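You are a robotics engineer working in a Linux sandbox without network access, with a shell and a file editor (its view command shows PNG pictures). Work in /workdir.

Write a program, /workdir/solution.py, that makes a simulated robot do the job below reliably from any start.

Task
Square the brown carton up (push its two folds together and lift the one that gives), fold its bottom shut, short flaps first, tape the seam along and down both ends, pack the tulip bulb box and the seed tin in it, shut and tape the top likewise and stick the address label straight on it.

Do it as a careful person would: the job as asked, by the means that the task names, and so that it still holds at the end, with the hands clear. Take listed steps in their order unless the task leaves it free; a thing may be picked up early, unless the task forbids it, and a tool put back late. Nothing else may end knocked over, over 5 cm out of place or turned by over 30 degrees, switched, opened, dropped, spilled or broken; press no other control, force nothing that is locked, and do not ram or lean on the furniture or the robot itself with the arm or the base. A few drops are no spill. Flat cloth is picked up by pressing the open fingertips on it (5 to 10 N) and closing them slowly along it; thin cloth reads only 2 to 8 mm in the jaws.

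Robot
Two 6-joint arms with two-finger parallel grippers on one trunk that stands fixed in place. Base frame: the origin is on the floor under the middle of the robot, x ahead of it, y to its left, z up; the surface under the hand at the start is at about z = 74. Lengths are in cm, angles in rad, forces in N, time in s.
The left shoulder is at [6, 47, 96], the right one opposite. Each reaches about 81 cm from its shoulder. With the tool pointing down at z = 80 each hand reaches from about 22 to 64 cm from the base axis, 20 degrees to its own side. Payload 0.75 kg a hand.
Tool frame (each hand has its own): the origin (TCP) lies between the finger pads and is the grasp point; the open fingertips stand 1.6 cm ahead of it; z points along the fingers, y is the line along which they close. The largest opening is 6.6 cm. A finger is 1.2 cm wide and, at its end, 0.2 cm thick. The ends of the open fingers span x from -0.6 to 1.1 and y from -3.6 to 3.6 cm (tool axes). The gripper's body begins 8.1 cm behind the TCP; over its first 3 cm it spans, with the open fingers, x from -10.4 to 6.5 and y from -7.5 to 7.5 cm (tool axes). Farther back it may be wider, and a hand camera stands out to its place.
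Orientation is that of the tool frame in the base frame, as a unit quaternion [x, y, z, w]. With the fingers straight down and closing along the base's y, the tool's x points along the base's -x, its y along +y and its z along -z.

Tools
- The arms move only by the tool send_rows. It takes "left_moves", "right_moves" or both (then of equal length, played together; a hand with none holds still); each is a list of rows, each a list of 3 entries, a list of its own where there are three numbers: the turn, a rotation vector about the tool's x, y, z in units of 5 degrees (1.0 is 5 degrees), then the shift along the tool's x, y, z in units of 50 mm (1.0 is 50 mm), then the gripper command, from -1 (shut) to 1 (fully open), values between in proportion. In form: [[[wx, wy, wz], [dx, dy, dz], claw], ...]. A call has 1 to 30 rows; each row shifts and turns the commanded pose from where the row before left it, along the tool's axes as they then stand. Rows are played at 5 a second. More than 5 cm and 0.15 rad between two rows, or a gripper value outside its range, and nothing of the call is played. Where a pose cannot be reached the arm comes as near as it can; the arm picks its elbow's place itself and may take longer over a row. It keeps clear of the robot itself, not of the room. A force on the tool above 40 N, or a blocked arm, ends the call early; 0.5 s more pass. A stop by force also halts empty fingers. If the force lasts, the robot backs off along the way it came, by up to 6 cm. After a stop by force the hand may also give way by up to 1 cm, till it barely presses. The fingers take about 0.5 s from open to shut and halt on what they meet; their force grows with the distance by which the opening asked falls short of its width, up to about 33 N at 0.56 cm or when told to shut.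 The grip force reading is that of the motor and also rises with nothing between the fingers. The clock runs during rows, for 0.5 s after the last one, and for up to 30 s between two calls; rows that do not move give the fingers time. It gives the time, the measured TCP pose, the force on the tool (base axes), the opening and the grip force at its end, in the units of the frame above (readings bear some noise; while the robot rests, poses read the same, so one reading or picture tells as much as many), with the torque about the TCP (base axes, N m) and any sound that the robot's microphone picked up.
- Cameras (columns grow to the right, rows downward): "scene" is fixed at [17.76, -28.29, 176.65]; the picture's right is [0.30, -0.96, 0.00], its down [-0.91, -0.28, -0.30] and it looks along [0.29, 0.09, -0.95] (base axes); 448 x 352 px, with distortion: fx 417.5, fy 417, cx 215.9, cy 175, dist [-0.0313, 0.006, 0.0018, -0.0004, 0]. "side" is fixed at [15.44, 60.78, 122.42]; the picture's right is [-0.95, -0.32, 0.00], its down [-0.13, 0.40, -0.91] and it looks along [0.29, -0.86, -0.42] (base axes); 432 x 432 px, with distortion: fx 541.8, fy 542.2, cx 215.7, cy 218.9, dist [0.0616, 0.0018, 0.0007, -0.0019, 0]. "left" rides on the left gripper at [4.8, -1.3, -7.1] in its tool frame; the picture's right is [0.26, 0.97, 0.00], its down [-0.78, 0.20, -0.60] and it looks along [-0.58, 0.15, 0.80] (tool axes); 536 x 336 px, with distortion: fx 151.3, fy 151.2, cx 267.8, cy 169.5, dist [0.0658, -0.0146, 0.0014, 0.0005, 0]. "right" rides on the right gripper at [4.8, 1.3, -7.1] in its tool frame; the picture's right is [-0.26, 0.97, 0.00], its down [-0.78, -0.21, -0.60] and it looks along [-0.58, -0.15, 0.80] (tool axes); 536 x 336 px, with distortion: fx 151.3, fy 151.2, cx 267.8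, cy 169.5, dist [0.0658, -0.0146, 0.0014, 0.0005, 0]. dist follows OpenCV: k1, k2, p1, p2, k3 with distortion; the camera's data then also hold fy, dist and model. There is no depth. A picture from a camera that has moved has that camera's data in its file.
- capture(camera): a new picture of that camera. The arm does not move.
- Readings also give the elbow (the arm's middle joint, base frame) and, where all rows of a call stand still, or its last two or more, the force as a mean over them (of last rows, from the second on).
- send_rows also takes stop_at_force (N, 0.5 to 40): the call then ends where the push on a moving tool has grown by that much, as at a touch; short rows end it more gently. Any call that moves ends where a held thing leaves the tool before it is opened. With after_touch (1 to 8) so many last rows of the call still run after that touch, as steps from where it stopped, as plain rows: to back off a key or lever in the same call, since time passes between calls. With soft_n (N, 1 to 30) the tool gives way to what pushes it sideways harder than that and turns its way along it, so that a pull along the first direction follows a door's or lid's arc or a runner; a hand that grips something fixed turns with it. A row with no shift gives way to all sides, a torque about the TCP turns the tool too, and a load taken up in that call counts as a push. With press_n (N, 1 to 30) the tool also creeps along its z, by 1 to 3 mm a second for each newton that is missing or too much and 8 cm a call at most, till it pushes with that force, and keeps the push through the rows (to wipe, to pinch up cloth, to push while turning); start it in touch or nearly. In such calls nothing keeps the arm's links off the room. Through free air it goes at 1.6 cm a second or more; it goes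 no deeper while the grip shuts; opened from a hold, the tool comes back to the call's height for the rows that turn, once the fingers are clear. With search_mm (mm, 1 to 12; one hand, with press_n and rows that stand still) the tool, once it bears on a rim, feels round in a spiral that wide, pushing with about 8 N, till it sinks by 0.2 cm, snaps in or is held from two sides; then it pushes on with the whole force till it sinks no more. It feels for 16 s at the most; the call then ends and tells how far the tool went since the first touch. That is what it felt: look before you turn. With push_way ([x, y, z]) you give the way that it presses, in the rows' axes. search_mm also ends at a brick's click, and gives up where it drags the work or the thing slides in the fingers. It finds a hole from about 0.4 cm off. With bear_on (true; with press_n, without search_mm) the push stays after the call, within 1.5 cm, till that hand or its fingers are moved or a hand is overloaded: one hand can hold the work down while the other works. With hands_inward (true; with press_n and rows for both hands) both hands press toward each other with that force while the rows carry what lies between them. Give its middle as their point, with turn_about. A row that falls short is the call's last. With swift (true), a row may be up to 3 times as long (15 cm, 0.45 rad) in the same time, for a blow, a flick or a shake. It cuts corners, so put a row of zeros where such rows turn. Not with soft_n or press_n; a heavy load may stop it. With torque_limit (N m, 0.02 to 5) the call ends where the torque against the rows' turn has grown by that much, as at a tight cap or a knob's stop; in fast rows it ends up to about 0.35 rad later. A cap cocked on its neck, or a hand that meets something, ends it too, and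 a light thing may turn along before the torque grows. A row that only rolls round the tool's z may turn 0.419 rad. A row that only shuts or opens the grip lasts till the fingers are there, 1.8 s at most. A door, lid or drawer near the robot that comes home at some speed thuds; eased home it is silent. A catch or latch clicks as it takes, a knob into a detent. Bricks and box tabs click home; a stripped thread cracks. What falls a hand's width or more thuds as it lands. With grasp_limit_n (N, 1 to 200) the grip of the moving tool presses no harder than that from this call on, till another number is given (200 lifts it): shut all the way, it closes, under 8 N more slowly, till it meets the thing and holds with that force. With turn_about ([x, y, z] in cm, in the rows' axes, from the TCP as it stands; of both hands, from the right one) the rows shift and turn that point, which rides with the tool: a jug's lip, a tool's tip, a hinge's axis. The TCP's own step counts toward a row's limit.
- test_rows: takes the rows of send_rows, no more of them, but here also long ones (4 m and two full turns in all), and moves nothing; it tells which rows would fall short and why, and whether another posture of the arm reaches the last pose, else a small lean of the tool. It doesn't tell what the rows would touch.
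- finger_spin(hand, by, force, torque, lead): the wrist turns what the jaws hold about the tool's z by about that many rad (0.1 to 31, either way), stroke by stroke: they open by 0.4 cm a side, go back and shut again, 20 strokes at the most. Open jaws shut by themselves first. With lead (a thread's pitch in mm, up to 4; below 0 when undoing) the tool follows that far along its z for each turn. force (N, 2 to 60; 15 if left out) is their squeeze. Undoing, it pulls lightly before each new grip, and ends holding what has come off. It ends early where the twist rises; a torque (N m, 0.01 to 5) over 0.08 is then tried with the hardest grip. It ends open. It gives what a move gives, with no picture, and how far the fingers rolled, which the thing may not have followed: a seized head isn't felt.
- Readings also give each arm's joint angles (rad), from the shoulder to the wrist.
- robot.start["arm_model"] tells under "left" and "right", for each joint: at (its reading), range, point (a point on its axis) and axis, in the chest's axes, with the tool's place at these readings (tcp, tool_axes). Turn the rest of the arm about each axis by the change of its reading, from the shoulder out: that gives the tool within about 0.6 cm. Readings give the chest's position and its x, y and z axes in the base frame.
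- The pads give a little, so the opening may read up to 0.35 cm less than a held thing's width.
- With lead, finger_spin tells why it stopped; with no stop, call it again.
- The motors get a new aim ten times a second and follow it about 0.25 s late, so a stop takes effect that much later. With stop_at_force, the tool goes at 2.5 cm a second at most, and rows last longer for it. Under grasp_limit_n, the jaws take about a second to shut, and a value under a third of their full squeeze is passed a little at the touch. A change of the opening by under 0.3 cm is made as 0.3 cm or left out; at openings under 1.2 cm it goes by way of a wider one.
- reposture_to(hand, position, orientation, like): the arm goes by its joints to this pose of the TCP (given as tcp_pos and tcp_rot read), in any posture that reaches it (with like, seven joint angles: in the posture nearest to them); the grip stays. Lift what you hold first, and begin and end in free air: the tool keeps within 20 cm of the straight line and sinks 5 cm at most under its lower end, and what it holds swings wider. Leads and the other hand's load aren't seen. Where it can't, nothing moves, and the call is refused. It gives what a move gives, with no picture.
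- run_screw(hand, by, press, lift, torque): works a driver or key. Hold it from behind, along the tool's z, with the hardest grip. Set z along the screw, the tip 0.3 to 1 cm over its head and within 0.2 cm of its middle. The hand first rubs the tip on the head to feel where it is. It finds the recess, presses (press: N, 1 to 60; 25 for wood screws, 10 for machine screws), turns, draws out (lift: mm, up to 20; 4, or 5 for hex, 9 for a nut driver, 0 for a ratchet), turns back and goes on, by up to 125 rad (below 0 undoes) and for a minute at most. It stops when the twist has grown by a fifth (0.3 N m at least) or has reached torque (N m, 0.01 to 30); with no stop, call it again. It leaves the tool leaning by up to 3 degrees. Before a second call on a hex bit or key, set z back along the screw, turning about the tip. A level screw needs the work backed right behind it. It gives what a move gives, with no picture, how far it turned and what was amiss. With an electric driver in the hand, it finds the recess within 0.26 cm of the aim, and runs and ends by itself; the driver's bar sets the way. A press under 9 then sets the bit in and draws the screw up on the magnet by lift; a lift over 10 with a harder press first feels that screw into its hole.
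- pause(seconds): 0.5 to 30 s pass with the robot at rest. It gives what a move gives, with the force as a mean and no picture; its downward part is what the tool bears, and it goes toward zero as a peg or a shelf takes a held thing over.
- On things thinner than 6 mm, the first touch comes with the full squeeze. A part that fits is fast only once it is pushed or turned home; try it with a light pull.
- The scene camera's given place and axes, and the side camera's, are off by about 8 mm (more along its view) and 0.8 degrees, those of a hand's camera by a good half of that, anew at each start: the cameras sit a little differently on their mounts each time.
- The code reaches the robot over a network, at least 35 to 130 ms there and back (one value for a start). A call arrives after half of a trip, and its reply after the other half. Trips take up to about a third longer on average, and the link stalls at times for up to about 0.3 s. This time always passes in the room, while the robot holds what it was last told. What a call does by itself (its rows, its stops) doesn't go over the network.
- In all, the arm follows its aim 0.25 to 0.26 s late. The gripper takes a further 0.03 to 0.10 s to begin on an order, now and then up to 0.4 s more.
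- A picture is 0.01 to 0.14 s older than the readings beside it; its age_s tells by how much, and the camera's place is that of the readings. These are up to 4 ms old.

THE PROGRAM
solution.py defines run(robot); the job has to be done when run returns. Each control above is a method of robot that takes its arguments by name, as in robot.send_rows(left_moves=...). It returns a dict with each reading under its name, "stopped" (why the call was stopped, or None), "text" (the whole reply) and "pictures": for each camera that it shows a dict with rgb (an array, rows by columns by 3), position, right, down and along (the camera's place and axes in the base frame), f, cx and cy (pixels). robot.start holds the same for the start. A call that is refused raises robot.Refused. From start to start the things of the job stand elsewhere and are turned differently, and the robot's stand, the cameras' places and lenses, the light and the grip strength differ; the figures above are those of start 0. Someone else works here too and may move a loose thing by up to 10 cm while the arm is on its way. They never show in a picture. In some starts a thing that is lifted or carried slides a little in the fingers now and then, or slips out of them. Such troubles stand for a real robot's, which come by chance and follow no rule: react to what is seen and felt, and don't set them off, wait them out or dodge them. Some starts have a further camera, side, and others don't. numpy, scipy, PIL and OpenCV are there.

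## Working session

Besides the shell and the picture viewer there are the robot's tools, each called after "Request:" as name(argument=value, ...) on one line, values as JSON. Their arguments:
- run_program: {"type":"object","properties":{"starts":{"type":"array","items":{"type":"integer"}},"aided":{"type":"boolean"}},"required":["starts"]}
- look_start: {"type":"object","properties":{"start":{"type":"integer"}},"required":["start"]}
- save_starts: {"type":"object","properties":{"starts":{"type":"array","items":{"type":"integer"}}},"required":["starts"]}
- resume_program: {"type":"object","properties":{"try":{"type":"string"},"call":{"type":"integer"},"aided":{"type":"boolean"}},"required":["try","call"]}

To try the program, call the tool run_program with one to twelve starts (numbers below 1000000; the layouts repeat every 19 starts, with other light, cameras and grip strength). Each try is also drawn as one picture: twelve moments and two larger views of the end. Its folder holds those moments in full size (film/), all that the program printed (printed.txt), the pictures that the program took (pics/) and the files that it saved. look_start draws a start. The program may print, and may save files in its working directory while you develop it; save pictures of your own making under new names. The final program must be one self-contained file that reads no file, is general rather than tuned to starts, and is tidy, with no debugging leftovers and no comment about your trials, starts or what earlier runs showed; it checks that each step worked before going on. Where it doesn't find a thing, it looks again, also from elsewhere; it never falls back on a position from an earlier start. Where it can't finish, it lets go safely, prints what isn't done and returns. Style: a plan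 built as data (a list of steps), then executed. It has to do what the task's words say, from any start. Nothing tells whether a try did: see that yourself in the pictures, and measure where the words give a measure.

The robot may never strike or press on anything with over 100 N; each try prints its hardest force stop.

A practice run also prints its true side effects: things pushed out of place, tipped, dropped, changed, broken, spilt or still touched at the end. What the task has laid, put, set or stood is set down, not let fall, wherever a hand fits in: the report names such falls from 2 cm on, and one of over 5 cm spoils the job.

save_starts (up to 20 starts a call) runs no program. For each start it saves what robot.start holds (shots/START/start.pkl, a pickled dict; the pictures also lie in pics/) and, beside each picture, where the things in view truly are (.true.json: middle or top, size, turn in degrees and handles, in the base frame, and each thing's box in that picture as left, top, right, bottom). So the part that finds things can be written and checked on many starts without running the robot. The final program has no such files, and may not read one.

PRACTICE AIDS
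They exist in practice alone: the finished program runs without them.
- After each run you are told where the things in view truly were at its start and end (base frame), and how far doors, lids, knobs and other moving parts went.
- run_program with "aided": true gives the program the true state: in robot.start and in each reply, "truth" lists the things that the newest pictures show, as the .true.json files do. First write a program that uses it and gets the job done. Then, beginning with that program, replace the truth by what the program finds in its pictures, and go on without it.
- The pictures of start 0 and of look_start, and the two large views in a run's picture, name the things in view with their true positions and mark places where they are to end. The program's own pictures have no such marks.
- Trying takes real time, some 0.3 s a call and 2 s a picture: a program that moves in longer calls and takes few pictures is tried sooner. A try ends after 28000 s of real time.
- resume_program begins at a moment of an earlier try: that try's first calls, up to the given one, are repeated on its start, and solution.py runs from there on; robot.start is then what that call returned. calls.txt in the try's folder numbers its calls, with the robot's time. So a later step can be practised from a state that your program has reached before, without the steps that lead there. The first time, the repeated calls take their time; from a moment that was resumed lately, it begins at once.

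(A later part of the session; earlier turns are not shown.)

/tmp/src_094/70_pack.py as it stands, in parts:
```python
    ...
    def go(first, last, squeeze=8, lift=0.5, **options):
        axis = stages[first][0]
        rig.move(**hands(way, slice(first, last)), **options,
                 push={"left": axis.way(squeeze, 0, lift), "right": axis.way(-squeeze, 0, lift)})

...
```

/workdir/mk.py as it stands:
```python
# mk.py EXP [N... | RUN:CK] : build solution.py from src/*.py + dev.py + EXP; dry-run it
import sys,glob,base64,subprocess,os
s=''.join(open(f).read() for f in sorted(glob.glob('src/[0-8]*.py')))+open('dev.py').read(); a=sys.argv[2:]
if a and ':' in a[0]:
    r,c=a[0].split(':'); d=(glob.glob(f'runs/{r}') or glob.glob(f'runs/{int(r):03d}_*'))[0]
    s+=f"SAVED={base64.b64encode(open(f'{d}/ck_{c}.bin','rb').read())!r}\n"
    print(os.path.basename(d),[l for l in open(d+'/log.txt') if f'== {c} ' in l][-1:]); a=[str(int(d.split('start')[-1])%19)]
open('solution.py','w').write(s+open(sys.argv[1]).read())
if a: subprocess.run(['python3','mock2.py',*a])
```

```bash
cd /workdir && cat src/10_geometry.py src/20_rig.py
```

```text
"""Pack a carton with two soft arms: square it, shut and tape it, fill it, label it.

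Lengths are in cm, forces in N; angles are in degrees wherever a pose is written down.
"""
import re
from collections import namedtuple
from functools import cache, cached_property
from itertools import product

import cv2
import numpy as np
from scipy import ndimage
from scipy.optimize import least_squares
from scipy.spatial import ConvexHull
from scipy.spatial.transform import Rotation

# ---------------------------------------------------------------- geometry

X, Y, Z = np.eye(3)
rad, deg, norm = np.radians, np.degrees, np.linalg.norm
HANDS = ("left", "right")
TABLE = 74.0
STAND_FRONT, STAND_TOP = 17.8, 84.2  # of the robot's own stand, with the gap that the robot keeps from it
FINGERTIP = 1.6  # how far the fingertips stand ahead of the TCP

Pose = namedtuple("Pose", "p R")


class Trouble(Exception):
    """A step did not work."""


class Stopped(Trouble):
    """The robot ended a move early."""


def expect(condition, complaint):
    if not condition:
        raise Trouble(complaint)


def vec(*values):
    return np.array(values, float)


def unit(v):
    return np.asarray(v, float) / norm(v)


def skew(v):
    return np.cross(np.eye(3), v)


def rot(rotvec):
    return cv2.Rodrigues(np.asarray(rotvec, float))[0]


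def rotvec(R):
    return Rotation.from_matrix(R).as_rotvec()


def turn(axis, degrees):
    return rot(rad(degrees) * axis)


def sin(degrees):
    return np.sin(rad(degrees))


def cos(degrees):
    return np.cos(rad(degrees))


def heading(azimuth):
    return vec(cos(azimuth), sin(azimuth), 0)


def azimuth(v):
    return deg(np.arctan2(v[1], v[0]))


def wrap(angle, period=360.0):
    return (angle + period / 2) % period - period / 2


def aim(az, pitch, roll=0.0):
    """Tool pointing along az, pitch below level; at roll 0 the jaws close level, bulky side up."""
    return turn(Z, az) @ turn(Y, 90 + pitch) @ turn(Z, roll)


def frame(z, x):
    z = unit(z)
    x = unit(x - z * (x @ z))
    return np.column_stack([x, np.cross(z, x), z])


def tip(p, R):
    """The TCP pose that puts the middle of the fingertips at p."""
    return Pose(p - FINGERTIP * R[:, 2], R)


def tip_of(pose):
    return pose.p + FINGERTIP * pose.R[:, 2]


def shifted(pose, by):
    return Pose(pose.p + by, pose.R)


def between(a, b, s):
    return Pose(a.p + s * (b.p - a.p), a.R @ rot(s * rotvec(a.R.T @ b.R)))


def gap(a, b):
    """Distance (cm) and angle (rad) between two poses."""
    return norm(b.p - a.p), norm(rotvec(a.R.T @ b.R))


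class Place:
    """A level frame: s runs along its yaw, t to the left of that, z up."""

    def __init__(self, p, yaw):
        self.p, self.yaw, self.R = vec(*p), yaw, turn(Z, yaw)

    def way(self, s=0, t=0, z=0):
        return self.R @ vec(s, t, z)

    def at(self, s=0, t=0, z=0):
        return self.p + self.way(s, t, z)

    def moved(self, s=0, t=0, z=0, yaw=0):
        return Place(self.at(s, t, z), self.yaw + yaw)

    def toward(self, other, share):
        return Place(self.p + share * (other.p - self.p), self.yaw + share * wrap(other.yaw - self.yaw))

    def local(self, points):
        return (points - self.p) @ self.R

    def world(self, points):
        return points @ self.R.T + self.p

    def pose(self, pose):
        return Pose(self.world(pose.p), self.R @ pose.R)

    def tool(self, s, t, z, az, pitch, roll=0):
        """The TCP pose with the fingertips at a point of this frame, aimed in this frame."""
        return tip(self.at(s, t, z), aim(self.yaw + az, pitch, roll))


# ---------------------------------------------------------------- kinematics

SHOULDER = {"left": vec(6, 47, 96), "right": vec(6, -47, 96)}
JOINT_SIGN = {"left": vec(-1, 1, 1, -1, 1, -1), "right": np.ones(6)}
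JOINT_LOW = vec(-3.054, -1.815, 0.35, -3.054, -1.832, -3.054)
JOINT_HIGH = vec(3.054, 1.221, 3.106, 3.054, 2.199, 3.054)
UPPER_ARM, FOREARM, HAND = vec(5.955, 0, 30), 30.0, 20.0
STIFFNESS = vec(43, 265, 227, 10.4, 37.1, 10.4)  # N m / rad
FRICTION = rad(vec(0.1, 0.75, 0.55, 0.2, 0.25, 0.2))  # how far a joint rests short of its aim
SAG = rad(vec(0, 0.9, 0.5, 0, 0, 0))


def chain(hand, q):
    """The tool's pose and each joint's point and axis."""
    p, R, joints = SHOULDER[hand], np.eye(3), []
    links = (0 * X, UPPER_ARM, FOREARM * X, 0 * X, 0 * X, HAND * X)
    for axis, angle, link in zip((Z, Y, Y, X, Y, X), q - vec(0, 0, np.pi / 2, 0, 0, 0), links):
        joints.append((p, R @ axis))
        R = R @ rot(angle * axis)
        p = p + R @ link
    return Pose(p, R @ turn(Y, 90)), joints


def forward(hand, q):
    return chain(hand, q)[0]


def jacobian(hand, q):
    pose, joints = chain(hand, q)
    return np.column_stack([np.r_[skew(axis) @ (pose.p - p), axis] for p, axis in joints])


def postures(hand, pose):
    """Both sets of joint angles that give this pose, or nearly; none if it is well out of reach."""
    w = pose.p - HAND * pose.R[:, 2] - SHOULDER[hand]
    upper, bend, d = norm(UPPER_ARM), np.arctan2(UPPER_ARM[0], UPPER_ARM[2]), norm(w)
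    if not 8 < d < upper + FOREARM + 1.5:
        return []
    d = min(d, upper + FOREARM - 1e-6)
    q0 = np.arctan2(w[1], w[0])
    q1 = np.arctan2(norm(w[:2]), w[2]) - np.arccos((upper**2 + d**2 - FOREARM**2) / (2 * upper * d)) - bend
    q2 = np.pi + bend - np.arccos((upper**2 + FOREARM**2 - d**2) / (2 * upper * FOREARM))
    M = (rot(q0 * Z) @ rot((q1 + q2 - np.pi / 2) * Y)).T @ pose.R @ turn(Y, -90)
    q3, q4, q5 = np.arctan2(M[1, 0], -M[2, 0]), np.arccos(np.clip(M[0, 0], -1, 1)), np.arctan2(M[0, 1], M[0, 2])
    flip = wrap(vec(q3, q5) + np.pi, 2 * np.pi)
    return [vec(q0, q1, q2, q3, q4, q5), vec(q0, q1, q2, flip[0], -q4, flip[1])]


def inverse(hand, pose, near):
    """The joint angles for this pose that follow on from near, or None."""
    found = [near + wrap(q - near, 2 * np.pi) for q in postures(hand, pose)]
    return min(found, key=lambda q: np.abs(q - near).sum(), default=None)


def raised(hand, q, height=106):
    """The posture with the shoulder lifted till the hand is high above all things."""
    pose = forward(hand, q)
    lift = (height - tip_of(pose)[2]) / norm((pose.p - SHOULDER[hand])[:2])
    return q - vec(0, np.clip(lift, 0, min(0.7, q[1] - JOINT_LOW[1] - 0.1)), 0, 0, 0, 0)


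def room(q):
    """How far (rad) the nearest joint limit is, or the straight wrist, where the arm loses an axis."""
    return -9.0 if q is None else min((q - JOINT_LOW).min(), (JOINT_HIGH - q).min(), abs(q[4]) - 0.1)


# ---------------------------------------------------------------- moving the arms

PARK = {"left": vec(-0.35, -0.85, 2.25, 0, 1.55, -0.35), "right": vec(-0.8, -0.75, 2.15, 0, 1.55, -0.8)}


class Arm:
    """One arm: what calibration found out about it, and what it was last told."""

    lever = np.zeros(3)  # where the push acts, in the tool's frame
    heft = np.zeros(3)  # weight times lever of what is held, in the tool's frame

    def __init__(self, hand, reading):
        self.hand = hand
        self.offset = np.zeros(6)  # true joint angles less their readings
        self.base = np.zeros(3)  # shift of the whole arm
        self.mount = np.zeros(6)  # shift and turn of its camera, in the camera's axes
        self.grip = 1.0
        self.push = np.zeros(3)  # force that the tool is to exert
        self.adrift = True  # in a posture that straight moves may not get out of
        self.restart(reading)

    def restart(self, reading):
        """Take up from where the arm has come to rest."""
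        self.read(reading)
        self.goal, self.sent = self.q.copy(), forward(self.hand, self.q)
        self.drag, self.trim = np.zeros(6), np.zeros(6)
        self.unsure = True  # of the pose that the robot counts its rows from

    def read(self, reading):
        self.q = np.delete(reading[self.hand + "_joint angles"], 2) * JOINT_SIGN[self.hand]
        self.force = vec(*reading[self.hand + "_ft_force"])
        self.width = reading[self.hand + "_gripper_width"]

    def true(self, q):
        return shifted(forward(self.hand, q + self.offset), self.base)

    @property
    def pose(self):
        return self.true(self.q)

    @property
    def target(self):
        return self.true(self.goal)

    @property
    def parked(self):
        return np.abs(self.goal - PARK[self.hand]).max() < 0.05

    def solve(self, pose, near):
        q = inverse(self.hand, shifted(pose, -self.base), near + self.offset)
        return None if q is None else q - self.offset

    def leeway(self, q, path):
        """The least room to the joint limits along a path begun in posture q."""
        least = room(q)
        for a, b in zip(path, path[1:]):
            count = int(max(vec(*gap(a, b)) / (3, 0.1))) + 1
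            for i in range(1, count + 1):
                before, q = q, self.solve(between(a, b, i / count), q)
                if q is None:
                    return -9.0
                least = min(least, room(q), 0.6 - np.abs(q - before).max())
        return least

    def posture(self, path):
        """The leeway and joint angles of the best posture to begin a path in."""
        options = [q - self.offset for q in postures(self.hand, shifted(path[0], -self.base))]
        rated = [(self.leeway(q, path), q) for q in options]
        return max(rated, key=lambda r: min(r[0], 0.15) - 0.01 * np.abs(r[1] - self.goal).sum(), default=(-9.0, None))

    def order(self, goal):
        """The pose to command so that the joints get to goal, given friction and the push."""
        self.drag = np.clip(self.drag + (goal - self.goal) / FRICTION.clip(rad(0.2)), -1, 1)
        self.goal = goal
        p, R = forward(self.hand, goal)
        wrench = np.r_[self.push, skew(R @ self.lever) @ self.push + skew(R @ self.heft) @ Z]
        give = jacobian(self.hand, goal).T @ wrench / 100 / STIFFNESS
        give[0] = np.clip(give[0], *vec(-4, 4) / norm(p - SHOULDER[self.hand]))  # more would count as a blocked arm
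        q = goal - SAG + FRICTION * self.drag + self.trim + give
        return forward(self.hand, np.clip(q, JOINT_LOW + 0.005, JOINT_HIGH - 0.005))

    def row(self, pose, grip):
        before = self.sent
        self.sent = pose = between(before, pose, 1 / max(1, *vec(*gap(before, pose)) / (4.95, 0.149)))
        spin, shift = rotvec(before.R.T @ pose.R), before.R.T @ (pose.p - before.p)
        return [(spin / rad(5)).tolist(), (shift / 5).tolist(), float(np.clip(grip, -1, 1))]


class Rig:
    """Moves both arms through true poses."""

    def __init__(self, robot):
        self.robot = robot
        self.arms = {hand: Arm(hand, robot.start) for hand in HANDS}
        self.left, self.right = self.arms.values()
        self.heard, self.moves = "", 0

    def note(self, reading, hands):
        """Take in a reply. A stop makes the measured pose the commanded one, also for a resting hand."""
        self.moves += 1
        self.heard += " ".join(re.findall(r"heard: (.*)", reading["text"])) + " "
        resting = {hand: forward(hand, arm.q) for hand, arm in self.arms.items() if hand not in hands}
        for arm in self.arms.values():
            arm.read(reading)
        if reading["stopped"]:
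            for hand in hands:
                self.arms[hand].restart(reading)
            for hand, pose in resting.items():
                self.arms[hand].sent, self.arms[hand].unsure = pose, True
                self.stay(hand)
            raise Stopped(reading["stopped"])

    def send(self, orders, **options):
        """Command equally long lists of (pose, grip); take up again after a row that fell a little short."""
        done, count, misses = 0, min(map(len, orders.values())), 0
        while done < count:
            batch = {hand: orders[hand][done:done + 30] for hand in orders}
            moves = {hand + "_moves": [self.arms[hand].row(*order) for order in batch[hand]] for hand in batch}
            reading = self.robot.send_rows(**moves, **options)
            self.note(reading, batch)
            short = re.findall(r"(left|right) hand out of reach.*?row (\d+)", reading["text"])
            played = min([int(row) for _, row in short] + [30, count - done])
            for hand in batch if short else ():
                self.arms[hand].sent = batch[hand][played - 1][0]
            for hand, _ in short:
                self.arms[hand].sent, self.arms[hand].adrift = forward(hand, self.arms[hand].q), True
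            done, misses = done + played, misses + bool(short)
            if misses > 4 or any(gap(self.arms[hand].sent, batch[hand][played - 1][0])[0] > 4 for hand, _ in short):
                for arm in map(self.arms.get, batch):
                    arm.goal = arm.q.copy()
                raise Stopped(f"the {short[0][0]} hand fell short")

    def play(self, tracks, hold=0, push=None, grip=None, **options):
        """Play equally long lists of joint angles, changing over to the given pushes and grips on the way."""
        arms = [self.arms[hand] for hand in tracks]
        orders, count = {arm.hand: [(arm.sent, arm.grip)] for arm in arms}, len(tracks[arms[0].hand])
        for i in range(count):
            for arm in arms:
                arm.push = arm.push + ((push or {}).get(arm.hand, arm.push) - arm.push) / (count - i)
                arm.grip = arm.grip + ((grip or {}).get(arm.hand, arm.grip) - arm.grip) / (count - i)
            stride = max(np.abs(tracks[arm.hand][i] - arm.goal).max() for arm in arms)
            legs = [(orders[arm.hand][-1][0], arm.order(tracks[arm.hand][i])) for arm in arms]
            parts = int(max(stride / 0.25, *[max(vec(*gap(*leg)) / (4.9, 0.147)) for leg in legs])) + 1
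            for arm, leg in zip(arms, legs):
                orders[arm.hand] += [(between(*leg, (k + 1) / parts), arm.grip) for k in range(parts)]
        self.send({hand: rows[1:] + rows[-1:] * hold for hand, rows in orders.items()}, **options)

    def move(self, step=3.0, swing=0.11, left=None, right=None, **options):
        """Go straight through a pose or list of poses, by step cm and swing rad a row at most."""
        paths = {hand: [self.arms[hand].target] + ([path] if isinstance(path, Pose) else list(path))
                 for hand, path in zip(HANDS, (left, right)) if path is not None}
        tracks = {hand: [self.arms[hand].goal] for hand in paths}
        for i in range(min(map(len, paths.values())) - 1):
            count = int(max(max(vec(*gap(*path[i:i + 2])) / (step, swing)) for path in paths.values()) + 0.999)
            for hand, path in paths.items():
                for k in range(max(count, 1)):
                    q = self.arms[hand].solve(between(*path[i:i + 2], (k + 1) / max(count, 1)), tracks[hand][-1])
                    if room(q) < -0.16:
                        raise Trouble(f"the {hand} hand cannot reach {path[i + 1].p.round()}")
                    tracks[hand].append(q)
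        self.play({hand: track[1:] for hand, track in tracks.items()}, **options)

    def swing(self, **goals):
        """Go by the joints to these angles."""
        tracks = {}
        for hand, q in goals.items():
            arm = self.arms[hand]
            arm.trim = np.zeros(6)
            if arm.adrift or q[4] * arm.goal[4] < 0:
                self.reposture(arm, q)
            else:
                tracks[hand] = (arm.goal, q)
        if tracks:
            count = 1
            for hand, (a, b) in tracks.items():
                way = [forward(hand, q) for q in np.linspace(a, b, 9)]
                need = [8 * max(vec(*gap(*leg)) / (4.4, 0.135)) for leg in zip(way, way[1:])]
                count = max(count, int(max(*need, np.abs(b - a).max() / 0.2)) + 1)
            self.play({hand: np.linspace(a, b, count + 1)[1:] for hand, (a, b) in tracks.items()})

    def reposture(self, arm, q):
        arm.sent = arm.order(q)
        try:
            reading = self.robot.reposture_to(
                hand=arm.hand, position=arm.sent.p.tolist(),
                orientation=Rotation.from_matrix(arm.sent.R).as_quat().tolist(),
                like=np.insert(q * JOINT_SIGN[arm.hand], 2, 0).tolist())
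        except self.robot.Refused as refusal:
            arm.restart(self.robot.pause(seconds=0.5))
            raise Trouble(f"the {arm.hand} arm cannot change its posture: {refusal}") from None
        arm.adrift = arm.unsure = False
        self.note(reading, [arm.hand])

    def fly(self, **paths):
        """Go by the joints to the first pose of each path, in a posture that can follow the rest."""
        goals = {}
        for hand, path in paths.items():
            path = [path] if isinstance(path, Pose) else list(path)
            leeway, goals[hand] = self.arms[hand].posture(path)
            if leeway < -0.16:
                raise Trouble(f"the {hand} hand cannot work at {path[0].p.round()}")
        self.vault(**goals)

    def vault(self, **goals):
        """Go to these joint angles by way of a safe height."""
        for stage in ({hand: raised(hand, self.arms[hand].goal) for hand in goals},
                      {hand: raised(hand, q) for hand, q in goals.items()}, goals):
            self.swing(**{hand: q for hand, q in stage.items() if np.abs(q - self.arms[hand].goal).max() > 0.03})

    def park(self, *hands):
        self.vault(**{hand: PARK[hand] for hand in hands or HANDS})
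        for hand in hands or HANDS:
            if self.arms[hand].unsure:
                self.reposture(self.arms[hand], PARK[hand])

    def touch(self, hand, goal, force=5):
        """Feel the way toward goal; tell whether the tool met something."""
        try:
            self.move(step=0.25, stop_at_force=force, **{hand: goal})
        except Stopped:
            return True
        return False

    def stay(self, *hands, rows=1, **options):
        self.play({hand: [self.arms[hand].goal] * rows for hand in hands}, **options)

    def press(self, rows=2, **pushes):
        self.stay(*pushes, rows=rows, push=pushes)

    def jaws(self, rows=3, limit=None, **grips):
        for hand, grip in grips.items():
            self.arms[hand].grip = grip
        self.stay(*grips, rows=rows, **({} if limit is None else {"grasp_limit_n": limit}))

    def settle(self, *hands, within=0.15, tries=3):
        """In free air, take out what friction has left of the last move."""
        for _ in range(tries):
            off = [hand for hand in hands if gap(self.arms[hand].pose, self.arms[hand].target)[0] > within]
            if not off:
                return
            for arm in map(self.arms.get, off):
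                error = arm.goal - arm.q
                way = np.where(np.abs(error) > rad(0.08), np.sign(error), 0)
                arm.drag = np.where(way != 0, way, arm.drag)
                arm.trim = np.clip(arm.trim + 0.8 * error * np.abs(way), -rad(1.5), rad(1.5))
            self.stay(*off, rows=2)
```

```bash
cd /workdir && cat > e.py <<'E'
TRACE={'tube','box','gun','label','roller'}
def run(robot):
    go(robot)
E
python3 mk.py e.py
```

```text
(no output)
```

Request:
run_program(starts=[4,7,2,13], aided=true)

```text
start 4: the program ran to its end; ended at 617 s after 377 calls; force stops 1, the hardest at 49 N; side effects: none; picture: runs/096_start4/film.png
truly, at the start (base frame, cm): brown carton middle [36.9, -9.4, 74.2], turned -96.0 degrees; tulip bulb box middle [34.3, 11.4, 77.5], turned -30.0 degrees; brown carton inside top [32.4, -8.9, 81.8], turned -96.0 degrees; seed tin middle [30.4, 23.0, 77.7], turned 141.0 degrees; address label middle [55.1, 17.2, 81.5], turned -88.0 degrees; brown carton left wall middle [37.2, -6.4, 74.8], turned to 2.0 degrees (shut 90.0, open 0.0); brown carton left bottom flap middle [28.8, -5.5, 74.8], turned to 0.0 degrees (shut 90.0, open 0.0); brown carton front bottom flap middle [28.0, -8.4, 74.2], turned to 0.0 degrees (shut 90.0, open 0.0); brown carton back wall middle [35.3, -24.3, 75.1], turned to 178.0 degrees (shut 90.0, open 0.0); brown carton left top flap middle [45.6, -7.3, 74.8], turned to 0.0 degrees (shut 90.0, open 0.0); brown carton back bottom flap middle [26.4, -23.3, 75.1], turned to 0.0 degrees (shut 90.0, open 0.0); brown carton front top flap middle [45.7, -10.3, 74.2], turned to 0.0 degrees (shut 90.0, open 0.0); brown carton right wall middle [35.0, -27.3, 74.4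], turned to 2.0 degrees (shut 90.0, open 0.0); brown carton back top flap middle [44.1, -25.2, 75.1], turned to 0.0 degrees (shut 90.0, open 0.0); brown carton right bottom flap middle [26.5, -26.4, 74.4], turned to -0.0 degrees (shut 90.0, open 0.0); label feeder middle [57.7, 17.3, 77.7], turned -88.0 degrees
truly, at the end (base frame, cm): brown carton middle [46.5, -0.6, 79.2], turned -66.0 degrees; tulip bulb box middle [43.4, 32.3, 77.5], turned -30.0 degrees; brown carton inside top [39.5, -3.8, 74.8], turned -66.0 degrees; seed tin middle [29.2, 30.1, 77.7], turned 140.0 degrees; address label middle [55.1, 17.2, 81.5], turned -88.0 degrees; brown carton left top flap middle [35.2, 5.7, 87.7], turned to 1.5 degrees (shut 90.0, open 0.0)
truly, parts that move: brown carton left wall turns from 90 (shut) to 0 (open) degrees: 2 at the start, 2 to 135 on the way, 88.2 at the end; brown carton left bottom flap turns from 90 (shut) to 0 (open) degrees: 0 at the start, -0.3 to 92.3 on the way, 89.9 at the end; brown carton front bottom flap turns from 90 (shut) to 0 (open) degrees: 0 at the start, -1.3 to 90.4 on the way, 90.2 at the end; brown carton back wall turns from 90 (shut) to 0 (open) degrees: 178 at the start, 45 to 178 on the way, 91.8 at the end; brown carton left top flap turns from 90 (shut) to 0 (open) degrees: 0 at the start, 0 to 1.5 on the way, 1.5 at the end; brown carton back bottom flap turns from 90 (shut) to 0 (open) degrees: 0 at the start, -7.4 to 90.3 on the way, 90.3 at the end; brown carton front top flap turns from 90 (shut) to 0 (open) degrees: 0 at the start, -0.1 to 6.7 on the way, 0.9 at the end; brown carton right wall turns from 90 (shut) to 0 (open) degrees: 2 at the start, 2 to 135 on the way, 88.2 at the end
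Trouble with 'square the carton up': the left arm cannot change its posture: it found no way there; nothing moved
Trouble with 'tape the bottom': the carton gave way to the roller
Trouble with 'turn the carton over': stopped in row 20 (right hand): the force on the tool passed its limit at 49 N (the readings are from after the stop); the commanded pose is now the measured one
GAVE UP at 13

start 7: the program ran to its end; ended at 574 s after 351 calls; force stops 1, the hardest at 58 N; side effects: none; picture: runs/096_start7/film.png
truly, at the start (base frame, cm): brown carton middle [35.8, -10.6, 74.2], turned -88.0 degrees; tulip bulb box middle [29.3, 10.2, 77.5], turned 1.0 degrees; brown carton inside top [31.4, -10.8, 81.8], turned -88.0 degrees; seed tin middle [27.2, 18.5, 77.7], turned -98.0 degrees; address label middle [48.2, 11.4, 81.5], turned -112.0 degrees; label feeder middle [50.6, 10.4, 77.7], turned -112.0 degrees; brown carton left wall middle [35.7, -7.6, 74.8], turned to 2.0 degrees (shut 90.0, open 0.0); brown carton left bottom flap middle [27.2, -7.9, 74.8], turned to 0.0 degrees (shut 90.0, open 0.0); brown carton front bottom flap middle [26.9, -10.9, 74.2], turned to 0.0 degrees (shut 90.0, open 0.0); brown carton left top flap middle [44.2, -7.2, 74.8], turned to 0.0 degrees (shut 90.0, open 0.0); brown carton front top flap middle [44.7, -10.2, 74.2], turned to 0.0 degrees (shut 90.0, open 0.0); brown carton back wall middle [36.4, -25.6, 75.1], turned to 178.0 degrees (shut 90.0, open 0.0); brown carton back bottom flap middle [27.5, -25.9, 75.1], turned to 0.0 degrees (shut 90.0, open 0.0); brown carton back top flap middle [45.3, -25.2, 75.1], turned to 0.0 degrees (shut 90.0, open 0.0); leaflet middle [71.6, -12.0, 87.3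], turned -90.0 degrees
truly, at the end (base frame, cm): brown carton middle [45.2, -0.8, 79.2], turned -61.0 degrees; tulip bulb box middle [47.7, 24.2, 77.5], turned 1.0 degrees; brown carton inside top [38.5, -4.5, 74.8], turned -61.0 degrees; seed tin middle [33.7, 30.2, 77.7], turned -98.0 degrees; address label middle [48.2, 11.4, 81.5], turned -112.0 degrees; red tape gun middle [36.3, -49.1, 76.9], turned 18.0 degrees; brown carton left top flap middle [33.5, 4.6, 87.7], turned to 2.8 degrees (shut 90.0, open 0.0)
truly, parts that move: brown carton left wall turns from 90 (shut) to 0 (open) degrees: 2 at the start, 2 to 135 on the way, 89.3 at the end; brown carton left bottom flap turns from 90 (shut) to 0 (open) degrees: 0 at the start, 0 to 96.7 on the way, 90 at the end; brown carton front bottom flap turns from 90 (shut) to 0 (open) degrees: 0 at the start, 0 to 90.4 on the way, 90.2 at the end; brown carton left top flap turns from 90 (shut) to 0 (open) degrees: 0 at the start, 0 to 2.8 on the way, 2.8 at the end; brown carton front top flap turns from 90 (shut) to 0 (open) degrees: 0 at the start, 0 to 5.7 on the way, 0.8 at the end; brown carton back wall turns from 90 (shut) to 0 (open) degrees: 178 at the start, 45 to 178 on the way, 90.7 at the end; brown carton back bottom flap turns from 90 (shut) to 0 (open) degrees: 0 at the start, -11.2 to 90.3 on the way, 90.3 at the end; brown carton back top flap turns from 90 (shut) to 0 (open) degrees: 0 at the start, -4.2 to 1 on the way, -1.4 at the end
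Trouble with 'turn the carton over': stopped in row 20 (right hand): the force on the tool passed its limit at 58 N (the readings are from after the stop); the commanded pose is now the measured one
GAVE UP at 13

start 2: the program ran to its end; ended at 439 s after 267 calls; force stops 2, the hardest at 44 N; side effects: none; picture: runs/096_start2/film.png
truly, at the start (base frame, cm): brown carton middle [38.5, -20.2, 74.2], turned -79.0 degrees; tulip bulb box middle [35.2, -0.4, 77.5], turned 172.0 degrees; brown carton inside top [34.1, -21.0, 81.8], turned -79.0 degrees; seed tin middle [40.1, 13.6, 77.7], turned 23.0 degrees; address label middle [47.0, 0.7, 81.5], turned -97.0 degrees; label feeder middle [49.6, 0.4, 77.7], turned -97.0 degrees; brown carton left bottom flap middle [29.6, -18.8, 74.8], turned to 0.0 degrees (shut 90.0, open 0.0); brown carton left wall middle [38.0, -17.2, 74.8], turned to 2.0 degrees (shut 90.0, open 0.0); brown carton front bottom flap middle [29.8, -21.8, 74.2], turned to 0.0 degrees (shut 90.0, open 0.0); brown carton back bottom flap middle [32.5, -36.6, 75.1], turned to 0.0 degrees (shut 90.0, open 0.0); brown carton back wall middle [41.2, -34.9, 75.1], turned to 178.0 degrees (shut 90.0, open 0.0); brown carton left top flap middle [46.3, -15.7, 74.8], turned to 0.0 degrees (shut 90.0, open 0.0); brown carton front top flap middle [47.2, -18.6, 74.2], turned to 0.0 degrees (shut 90.0, open 0.0); brown carton right bottom flap middle [33.4, -39.5, 74.4], turned to -0.0 degrees (shut 90.0, open 0.0); brown carton right wall middle [41.8, -37.9, 74.4], turned to 2.0 degrees (shut 90.0, open 0.0); brown carton back top flap middle [50.0, -33.3, 75.1], turned to 0.0 degrees (shut 90.0, open 0.0)
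truly, at the end (base frame, cm): brown carton middle [35.1, -28.2, 86.6], turned -30.0 degrees; tulip bulb box middle [49.4, 22.5, 77.5], turned 171.0 degrees; brown carton inside top [38.9, -21.6, 91.1], turned -30.0 degrees; seed tin middle [40.1, 13.6, 77.7], turned 23.0 degrees; address label middle [47.0, 0.8, 81.5], turned -97.0 degrees; brown carton front bottom flap middle [35.0, -28.5, 95.5], turned to -3.9 degrees (shut 90.0, open 0.0); red tape gun middle [39.4, -52.8, 76.9], turned -2.0 degrees
truly, parts that move: brown carton left bottom flap turns from 90 (shut) to 0 (open) degrees: 0 at the start, 0 to 65.8 on the way, 22.9 at the end; brown carton left wall turns from 90 (shut) to 0 (open) degrees: 2 at the start, 2 to 135 on the way, 86.8 at the end; brown carton front bottom flap turns from 90 (shut) to 0 (open) degrees: 0 at the start, -13.6 to 0.3 on the way, -3.9 at the end; brown carton back bottom flap turns from 90 (shut) to 0 (open) degrees: 0 at the start, -10.9 to 1.7 on the way, -1.5 at the end; brown carton back wall turns from 90 (shut) to 0 (open) degrees: 178 at the start, 45 to 178 on the way, 93.2 at the end; brown carton left top flap turns from 90 (shut) to 0 (open) degrees: 0 at the start, 0 to 3.9 on the way, 1.1 at the end; brown carton front top flap turns from 90 (shut) to 0 (open) degrees: 0 at the start, -1.7 to 2.1 on the way, 1.5 at the end; brown carton right bottom flap turns from 90 (shut) to 0 (open) degrees: -0 at the start, -0.2 to 101.7 on the way, 58 at the end
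Trouble with 'square the carton up': stopped in row 10 (right hand): the force on the tool passed its limit at 42 N (the readings are from after the stop); the commanded pose is now the measured one
Trouble with 'fold the bottom's long flaps': stopped in row 3 (right hand): the force on the tool passed its limit at 44 N (the readings are from after the stop); the commanded pose is now the measured one
GAVE UP at 9

start 13: the program ran to its end; ended at 341 s after 203 calls; force stops 2, the hardest at 46 N; side effects: none; picture: runs/096_start13/film.png
truly, at the start (base frame, cm): brown carton middle [30.0, -22.0, 74.2], turned -90.0 degrees; tulip bulb box middle [24.3, -0.1, 77.5], turned -107.0 degrees; brown carton inside top [25.5, -22.0, 81.8], turned -90.0 degrees; seed tin middle [35.9, 10.0, 77.7], turned -171.0 degrees; address label middle [44.0, 1.5, 81.5], turned -90.0 degrees; label feeder middle [46.6, 1.5, 77.7], turned -90.0 degrees; brown carton left top flap middle [38.5, -19.0, 74.8], turned to 0.0 degrees (shut 90.0, open 0.0); brown carton left wall middle [30.0, -19.0, 74.8], turned to 2.0 degrees (shut 90.0, open 0.0); brown carton front top flap middle [38.9, -22.0, 74.2], turned to 0.0 degrees (shut 90.0, open 0.0); brown carton left bottom flap middle [21.5, -19.0, 74.8], turned to 0.0 degrees (shut 90.0, open 0.0); brown carton back wall middle [30.0, -37.0, 75.1], turned to 178.0 degrees (shut 90.0, open 0.0); brown carton front bottom flap middle [21.1, -22.0, 74.2], turned to 0.0 degrees (shut 90.0, open 0.0); brown carton back top flap middle [38.9, -37.0, 75.1], turned to 0.0 degrees (shut 90.0, open 0.0); brown carton back bottom flap middle [21.1, -37.0, 75.1], turned to 0.0 degrees (shut 90.0, open 0.0); brown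 carton right wall middle [30.0, -40.0, 74.4], turned to 2.0 degrees (shut 90.0, open 0.0); brown carton right top flap middle [38.5, -40.0, 74.4], turned to -0.0 degrees (shut 90.0, open 0.0)
truly, at the end (base frame, cm): brown carton middle [36.0, -21.2, 74.2], turned -79.0 degrees; tulip bulb box middle [47.9, 18.0, 77.5], turned -107.0 degrees; brown carton inside top [31.6, -22.1, 81.8], turned -79.0 degrees; seed tin middle [38.3, 25.7, 77.7], turned -171.0 degrees; address label middle [44.0, 1.5, 81.5], turned -90.0 degrees; red tape gun middle [33.9, -60.1, 76.9], turned 10.0 degrees; brown carton back bottom flap middle [30.0, -36.9, 79.6], turned to 0.1 degrees (shut 90.0, open 0.0); brown carton right bottom flap middle [31.1, -40.2, 76.7], turned to -0.3 degrees (shut 90.0, open 0.0); brown carton back wall middle [38.7, -35.1, 79.6], turned to 160.6 degrees (shut 90.0, open 0.0); brown carton right wall middle [39.4, -38.5, 76.7], turned to 19.4 degrees (shut 90.0, open 0.0)
truly, parts that move: brown carton left top flap turns from 90 (shut) to 0 (open) degrees: 0 at the start, 0 to 3.5 on the way, 0.5 at the end; brown carton left wall turns from 90 (shut) to 0 (open) degrees: 2 at the start, 2 to 71.5 on the way, 19.4 at the end; brown carton front top flap turns from 90 (shut) to 0 (open) degrees: 0 at the start, 0 to 0.5 on the way, 0.3 at the end; brown carton left bottom flap turns from 90 (shut) to 0 (open) degrees: 0 at the start, 0 to 0 on the way, -0 at the end; brown carton back wall turns from 90 (shut) to 0 (open) degrees: 178 at the start, 108.5 to 178 on the way, 160.6 at the end; brown carton front bottom flap turns from 90 (shut) to 0 (open) degrees: 0 at the start, 0 to 0.1 on the way, 0.1 at the end; brown carton back top flap turns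 from 90 (shut) to 0 (open) degrees: 0 at the start, 0 to 0 on the way, 0 at the end; brown carton back bottom flap turns from 90 (shut) to 0 (open) degrees: 0 at the start, 0 to 0.1 on the way, 0.1 at the end
Trouble with 'slide the flat carton to where there is room': the flat carton did not come along
Trouble with 'square the carton up': stopped in row 18 (right hand): the force on the tool passed its limit at 46 N (the readings are from after the stop); the commanded pose is now the measured one
Trouble with 'square the carton up': stopped in row 18 (right hand): the force on the tool passed its limit at 41 N (the readings are from after the stop); the commanded pose is now the measured one
GAVE UP at 6
```

```bash
cd /workdir && cat src/55_square.py src/60_close.py
```

```text
# ---------------------------------------------------------------- squaring the carton and standing it up
# The lying carton's frame has its origin on the table at the left fold, and s toward the right fold.

def on_flat(flat, z):
    return flat.tool(FLAT / 2, 0, z, 180, 90, 90)


def at_left_fold(flat, s, z, pitch=66):
    return flat.tool(s, 0, z, 0, pitch, -90)


def at_right_fold(flat, s, z, pitch=92):
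    return flat.tool(FLAT + s + 0.2 + 0.015 * (pitch - 80), 0, z, 180, pitch, 90)


def behind_left_fold(flat, s, z=0, angle=0):
    """The open left hand as a stop: on the table while the wall is a wedge, flatter once the wall is steep."""
    steep = np.interp(angle, (55, 85), (0, 1))
    return flat.tool(s, 0, z + 0.6 + 1.1 * steep, 0, 38 - 7 * steep)


def astride_fold(flat, angle, sink=0.8):
    """The open right hand, with one finger on the top wall and the other outside the raised right fold."""
    pitch = np.interp(angle, (40, 65), (65, 76))  # steeper as the corner opens, or it wedges between the fingertips
    back = 6.6 * (sin(pitch) + cos(pitch) / np.tan(rad(max(angle, pitch)))) - 3.3 * sin(pitch)
    s, z = 2 * (LONG + WIDE * cos(angle)) + 0.15, CARD + 2 * WIDE * sin(angle)
    return flat.tool(s - back, 0, z - sink - 3.3 * cos(pitch), 180, pitch, 90)


def slide_carton(job, goal):
    """Press on the flat carton and take it along, circling a little where it has to turn much."""
    rig, start = job.rig, job.flat
    ends = [place.moved(FLAT / 2) for place in (start, goal)]
    laps = int(max(0, abs(wrap(goal.yaw - start.yaw)) / 2 - norm(ends[1].p - ends[0].p)) / 7 + 0.8)
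    path = []
    for share in np.linspace(0, 1, 8 * laps + 2):
        middle, round_about = ends[0].toward(ends[1], share), 1.2 * (heading(360 * laps * share) - X)
        twist = 0.6 * wrap(middle.yaw - start.yaw)  # the fingertips slip round by some of their turn
        path.append(on_flat(Place(middle.p + round_about, middle.yaw + twist).moved(-FLAT / 2), 0.7))
    rig.right.grip = 1
    rig.fly(right=[on_flat(start, 12), *path])
    rig.move(right=on_flat(start, 2.5))
    rig.settle("right")
    rig.move(right=path[0], step=0.6)
    rig.press(right=-8 * Z)
    rig.move(right=path, step=0.7, swing=0.04, hold=2)
    for _ in range(2):
        lag = (path[-1].p - rig.right.pose.p) * (1, 1, 0)
        rig.move(right=shifted(rig.right.target, lag), step=0.7, hold=1)
    rig.move(right=path[-1])
    rig.press(right=0 * Z)
    rig.move(right=shifted(path[-1], 11 * Z))
    rig.park()
    job.flat = goal


def crack_carton(job, left_pitch, right_pitches, force):
    """Push the two folds together, and lift the right one as it gives."""
    rig, flat = job.rig, job.flat
    along = flat.way(1)

    def rising(angle, off=0):
        return flat.tool(2 * (LONG + WIDE * cos(angle)) + 0.45 + off, 0, 2 * WIDE * sin(angle) - 0.6, 180, 88, 90)

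    job.angle = 22
    rig.left.grip = rig.right.grip = -1
    rig.fly(left=[at_left_fold(flat, *stage) for stage in ((-2, 10, 62), (-1, 0, left_pitch), (-1, 0, 58))],
            right=[at_right_fold(flat, 1, 12), at_right_fold(flat, 1, 0), rising(70)])
    rig.move(left=at_left_fold(flat, -1, 3, left_pitch), right=at_right_fold(flat, 1, 3))
    rig.settle(*HANDS)
    rig.move(left=at_left_fold(flat, -1, 1.2, left_pitch), right=at_right_fold(flat, 1, 1.2), step=0.4)
    rig.touch("left", at_left_fold(flat, -1, -1.5, left_pitch), 7)
    rig.press(left=-7 * Z)
    rig.touch("right", at_right_fold(flat, 1, -1.5), 7)
    (s, _, left_z), (_, _, right_z) = flat.local(tip_of(rig.left.target)), flat.local(tip_of(rig.right.pose))
    job.trace("floor", left_z, right_z)
    flat = flat.moved(s + 0.3)
    rig.move(right=at_right_fold(flat, -0.3, right_z + 0.1, right_pitches[0]), step=0.3)
    rig.press(rows=6, left=0.85 * force * along - 7 * Z, right=-force * along)
    job.trace("hands")
    rig.move(right=at_right_fold(flat, -0.3, 1.8, right_pitches[0]), step=0.4)
    rig.move(right=[at_right_fold(flat, -0.3, 1.8, pitch) for pitch in right_pitches[1:]], swing=0.02, hold=2)
    job.trace("hands")
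    for angles, push in ((range(15, 36, 5), 6), (range(40, 71, 5), 3)):
        rig.move(left=[at_left_fold(flat, -0.3, left_z, np.interp(a, (35, 65), (left_pitch, 58))) for a in angles],
                 right=[rising(a) for a in angles], step=1, push={"left": 0.8 * push * along - 5 * Z, "right": -push * along})
        job.trace("hands")
    rig.move(right=[rising(55), rising(40), rising(35, 3), shifted(rising(35, 3), 8 * Z)], step=1.5, push={"right": 0 * Z})
    rig.press(left=0 * Z)
    rig.move(left=[at_left_fold(flat, -1.8, 1, 58), at_left_fold(flat, -2.5, 10, 60)], step=1.5)
    rig.park()


def overbend_carton(job, shift):
    """Raise the walls, take the carton right by shift, and lean it well past square, so that it springs back to square."""
    rig, flat, first = job.rig, job.flat, min(job.angle, 95)
    along, moved = flat.way(1), flat.moved(shift)
    near = shifted(astride_fold(flat, first, 0), 2.2 * along)
    rig.left.grip = rig.right.grip = 1
    rig.fly(left=[behind_left_fold(flat, -3, 7, 90), behind_left_fold(flat, -2, 0, first), behind_left_fold(moved, 0, 0, 100)],
            right=[shifted(near, 8 * Z), near, astride_fold(flat, 100), astride_fold(moved, 135)])
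    rig.move(left=behind_left_fold(flat, -1.8, 1.5, first), right=shifted(near, 1.5 * Z))
    rig.settle(*HANDS, within=0.25)
    rig.move(left=behind_left_fold(flat, -1.2, 0.2, first), right=near, step=0.35)
    rig.move(left=behind_left_fold(flat, -0.4, 0, first), right=astride_fold(flat, first + 1, 0), step=0.5,
             push={"left": -4 * (first < 55) * Z})
    job.trace("tube")
    for last, push, down in ((55, 2, 4), (100, 1.5, 0)):
        angles = np.arange(last, first, -5)[::-1]
        if len(angles):
            rig.move(left=[behind_left_fold(flat, -0.4 - 0.005 * a, 0, a) for a in angles],
                     right=[astride_fold(flat, a) for a in angles], step=1,
                     push={"left": 0.8 * push * along - down * Z, "right": -push * along})
            first = last
            job.trace("tube")
    if shift:
        rig.move(left=behind_left_fold(moved, -0.9, 0.3, 100), right=astride_fold(moved, 100), step=1, push={"left": 1.5 * along})
    rig.press(right=-2 * along - 6 * Z)
    rig.move(left=[behind_left_fold(moved, s, z, 100) for s, z in ((-5, 2.5), (-8, 10), (-12, 19))], step=2, push={"left": 0 * Z})
    rig.move(right=[astride_fold(moved, a) for a in (105, 110, 115, 120, 125)], step=1)
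    rig.touch("right", astride_fold(moved, 136), 9)
    rig.stay("right", rows=12)
    job.trace("tube")
    rig.move(right=[astride_fold(moved, a, 0.5) for a in range(125, 99, -5)], step=1, push={"right": 0 * Z})
    rig.move(right=shifted(rig.right.target, -8 * rig.right.target.R[:, 2]))
    rig.park()
    job.flat, job.angle = moved, 85


def to_near_flap(top, pitch, swivel):
    """The way of the right hand onto the near flap of the lying carton's top wall."""
    def hand(depth, extra):
        R = aim(top.yaw + 90, pitch + extra, -90) @ turn(Y, swivel)
        return tip(top.at(0, -HIGH - 1.3) - depth * R[:, 2], R)

    return [shifted(hand(9, 10), 7 * Z), shifted(hand(8.5, 5), -1.3 * Z), shifted(hand(4, 2), -0.5 * Z), hand(0, 0)]


def top_wall(flat, angle):
    return flat.moved(LONG + 2 * WIDE * cos(angle), 0, CARD / 2 + 2 * WIDE * sin(angle))


def standing_up(top, goal, pitch, swivel):
    """The way of the pinched flap from the lying carton to the one that stands on its top flaps."""
    def hand(place, z, pitch):
        return tip(place.at(z=z), aim(place.yaw + 90, pitch, -90) @ turn(Y, swivel))

    start, end = top.moved(t=-HIGH - 1.3), goal.moved(t=WIDE, z=1.3)
    return [hand(start, 11, pitch), hand(start.toward(end, 0.4), 15, 42), hand(end.moved(t=-3), 10, 72),
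            hand(end, 3.5, 87), hand(end, -0.3, 87), hand(end, 8, 80)]


def stand_carton(job, goal, pitch, swivel):
    """Pinch a bottom flap, let the carton hang from it, and set it down on its top flaps."""
    rig, top = job.rig, top_wall(job.flat, job.angle)
    approach, way = to_near_flap(top, pitch, swivel), standing_up(top, goal, pitch, swivel)
    rig.right.grip = 1
    rig.fly(right=approach + way)
    rig.move(right=approach[1])
    rig.settle("right")
    rig.move(right=approach[2:], step=1.5)
    rig.jaws(rows=6, limit=15, right=-1)
    job.trace("hands")
    rig.move(right=way[:4], push={"right": 0.9 * Z})
    rig.settle("right")
    rig.move(right=way[4], step=0.7, hold=1, push={"right": 0 * Z})
    job.trace("hands")
    rig.jaws(right=0)
    rig.move(right=way[5])
    rig.park()
    job.box = goal


# ---------------------------------------------------------------- folding an end shut

def grip_for(width):
    return width / 3.3 - 1


def beside_flap(angle, radius, off):
    """How far inward and up from its crease a point lies that is off the outside of a bent flap."""
    return radius * sin(angle) - off * cos(angle), radius * cos(angle) + off * sin(angle)


def at_short_flap(box, side, angle, az, pitch, off=0.4, up=0):
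    inward, z = beside_flap(angle, np.interp(angle, (30, 75, 135, 160), (6.3, 4.0, 3.5, 3.3)), off)
    return box.tool(side * (LONG - inward), 0, z - 0.4 + up, 90 + 90 * side + az, pitch, 90 * side)


def at_far_flap(box, angle, off=0.5, back=0):
    inward, z = beside_flap(angle, np.interp(angle, (30, 90), (6.2, 5.5)), off)
    pose = box.tool(-5.2 - back, WIDE - inward, z, -27, 26, -13)
    return shifted(pose, 3.4 * pose.R[:, 1])


def across_seam(box):
    return box.tool(5, -1, 0.4, -35, 28)


def beside_seam(box):
    return box.tool(1, 5.7, 0.4, -42, 28)


def crease_short_flaps(job):
    """Fold both short flaps in at once, so that the pushes cancel, and let them spring back."""
    rig, box = job.rig, job.box

    def both(*stages):
        return {hand: [at_short_flap(box, side, angle, 0, 60, off, up) for angle, off, up in stages]
                for hand, side in zip(HANDS, (-1, 1))}

    rig.left.grip = rig.right.grip = -1
    rig.fly(**both((0, 3, 8), (0, 2, 0), (105, 0.4, 0)))
    rig.move(**both((0, 2, 0)))
    rig.settle(*HANDS)
    rig.move(step=1, hold=3, **both(*[(angle, 0.4, 0) for angle in range(0, 106, 15)]))
    rig.move(step=2, **both((60, 1, 0), (40, 2.5, 2), (0, 4, 10)))


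def pin_short_flaps(job):
    """Overbend the right short flap, hold the left one, and wedge the right fingers between their tips."""
    rig, box = job.rig, job.box

    def left(angle, off=0.4, up=0):
        return at_short_flap(box, -1, angle, -25, np.interp(angle, (45, 100), (20, 25)), off, up)

    def right(angle, off=0.4, up=0):
        return at_short_flap(box, 1, angle, 0, np.interp(angle, (110, 150), (60, 78)), off, up)

    def wedge(z, roll=-90, s=0):
        return box.tool(s, -2.7, z, 180, 90, roll)

    over = [wedge(9, 90, 5), wedge(9, 0, 5), wedge(9, -90, 5), wedge(5), wedge(2)]
    rig.left.grip = rig.right.grip = -1
    rig.fly(left=[left(45, 1, 8), left(100), at_far_flap(box, 0, 2.5, 12), at_far_flap(box, 90), across_seam(box), beside_seam(box)],
            right=[right(45, 1, 10), right(150), *over, wedge(-2)])
    rig.move(left=left(45, 1, 1), right=right(45, 1, 1))
    rig.settle(*HANDS, within=0.25)
    angles = range(60, 151, 15)
    rig.move(step=1, hold=15, push={"left": -4 * Z},
             left=[left(min(angle, 100)) for angle in angles], right=[right(angle) for angle in angles])
    rig.move(left=left(80), push={"left": -2 * Z})
    rig.move(right=[right(120), right(90, 1.5), right(70, 2, 1), *over], swing=0.14)
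    rig.settle("right")
    rig.move(right=wedge(-0.6), step=1)
    rig.settle("right")
    rig.jaws(right=grip_for(3.6))
    for width in np.arange(3.92, 6.6, 0.32):
        before = rig.right.width
        rig.jaws(rows=1, right=grip_for(width))
        if rig.right.width - before < 0.17:
            break
    width = rig.right.width
    rig.jaws(rows=1, right=grip_for(width - 0.35))
    rig.jaws(rows=1, right=grip_for(width + 0.08))
    rig.move(right=wedge(-2.2), step=0.5, hold=1, push={"right": -3 * Z})
    rig.move(left=[left(80, 1.2), shifted(left(80, 1.7), box.way(-8))], push={"left": 0 * Z})


def fold_far_flap(job):
    """One left finger folds the far long flap; the other then hooks the far wall."""
    rig, box = job.rig, job.box
    rig.move(left=[at_far_flap(box, 0, off, back) for off, back in ((2.5, 12), (2.5, 3), (2, 0))], grip={"left": 1})
    rig.settle("left")
    rig.move(left=at_far_flap(box, 0))
    for angle in (20, 45, 70, 90):
        rig.move(left=at_far_flap(box, angle), step=0.7, push={"left": -4.5 * box.way(0, cos(angle), sin(angle))})
    rig.press(left=-7 * Z)
    rig.jaws(rows=2, right=-0.5)
    rig.move(right=[shifted(rig.right.target, box.way(*by)) for by in ((0, 0, 2), (0, -0.5, 5), (8, 0, 14))],
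             step=1.5, push={"right": 0 * Z})


def fold_near_flap(job):
    rig, box = job.rig, job.box

    def right(angle, off=0.4):
        inward, z = beside_flap(angle, np.interp(angle, (10, 90), (6.5, 4.5)), off)
        return box.tool(0, inward + 3.3 - WIDE, z, 180, 55)

    rig.right.grip = 1
    rig.fly(right=[shifted(right(0, 2), box.way(2, 0, 10)), right(0, 2), right(90)])
    rig.move(right=right(0, 2))
    rig.settle("right")
    rig.move(right=right(0))
    hook = rig.left.target
    for angle in (20, 45, 70, 90):
        rig.move(left=hook, right=right(angle), step=0.7,
                 push={"left": box.way(0, -4 * cos(angle), -7), "right": 4 * box.way(0, cos(angle), -sin(angle))})
    rig.press(right=-9 * Z)


def shift_hold(rig, hand, pose, force, grip=1):
    """Lift a hand off the carton and press it down again at pose."""
    rig.press(rows=1, **{hand: 0 * Z})
    rig.move(grip={hand: grip}, **{hand: [shifted(rig.arms[hand].target, 2.5 * Z), shifted(pose, 2.2 * Z)]})
    rig.settle(hand, within=0.25)
    rig.move(step=1, **{hand: pose})
    rig.press(rows=3, **{hand: -force * Z})


def hand_over_flaps(job):
    """Hand over hand, till the left fingers hold both flaps near the right end."""
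    rig, box = job.rig, job.box
    shift_hold(rig, "left", box.tool(-6, 0, 0.4, -25, 26), 10)
    shift_hold(rig, "right", box.tool(9.5, 0, 0.4, 180, 50), 8)
    shift_hold(rig, "left", across_seam(box), 12)
    rig.move(right=[shifted(rig.right.target, box.way(*by)) for by in ((0, 0, 2), (8, 0, 14))], push={"right": 0 * Z})
```

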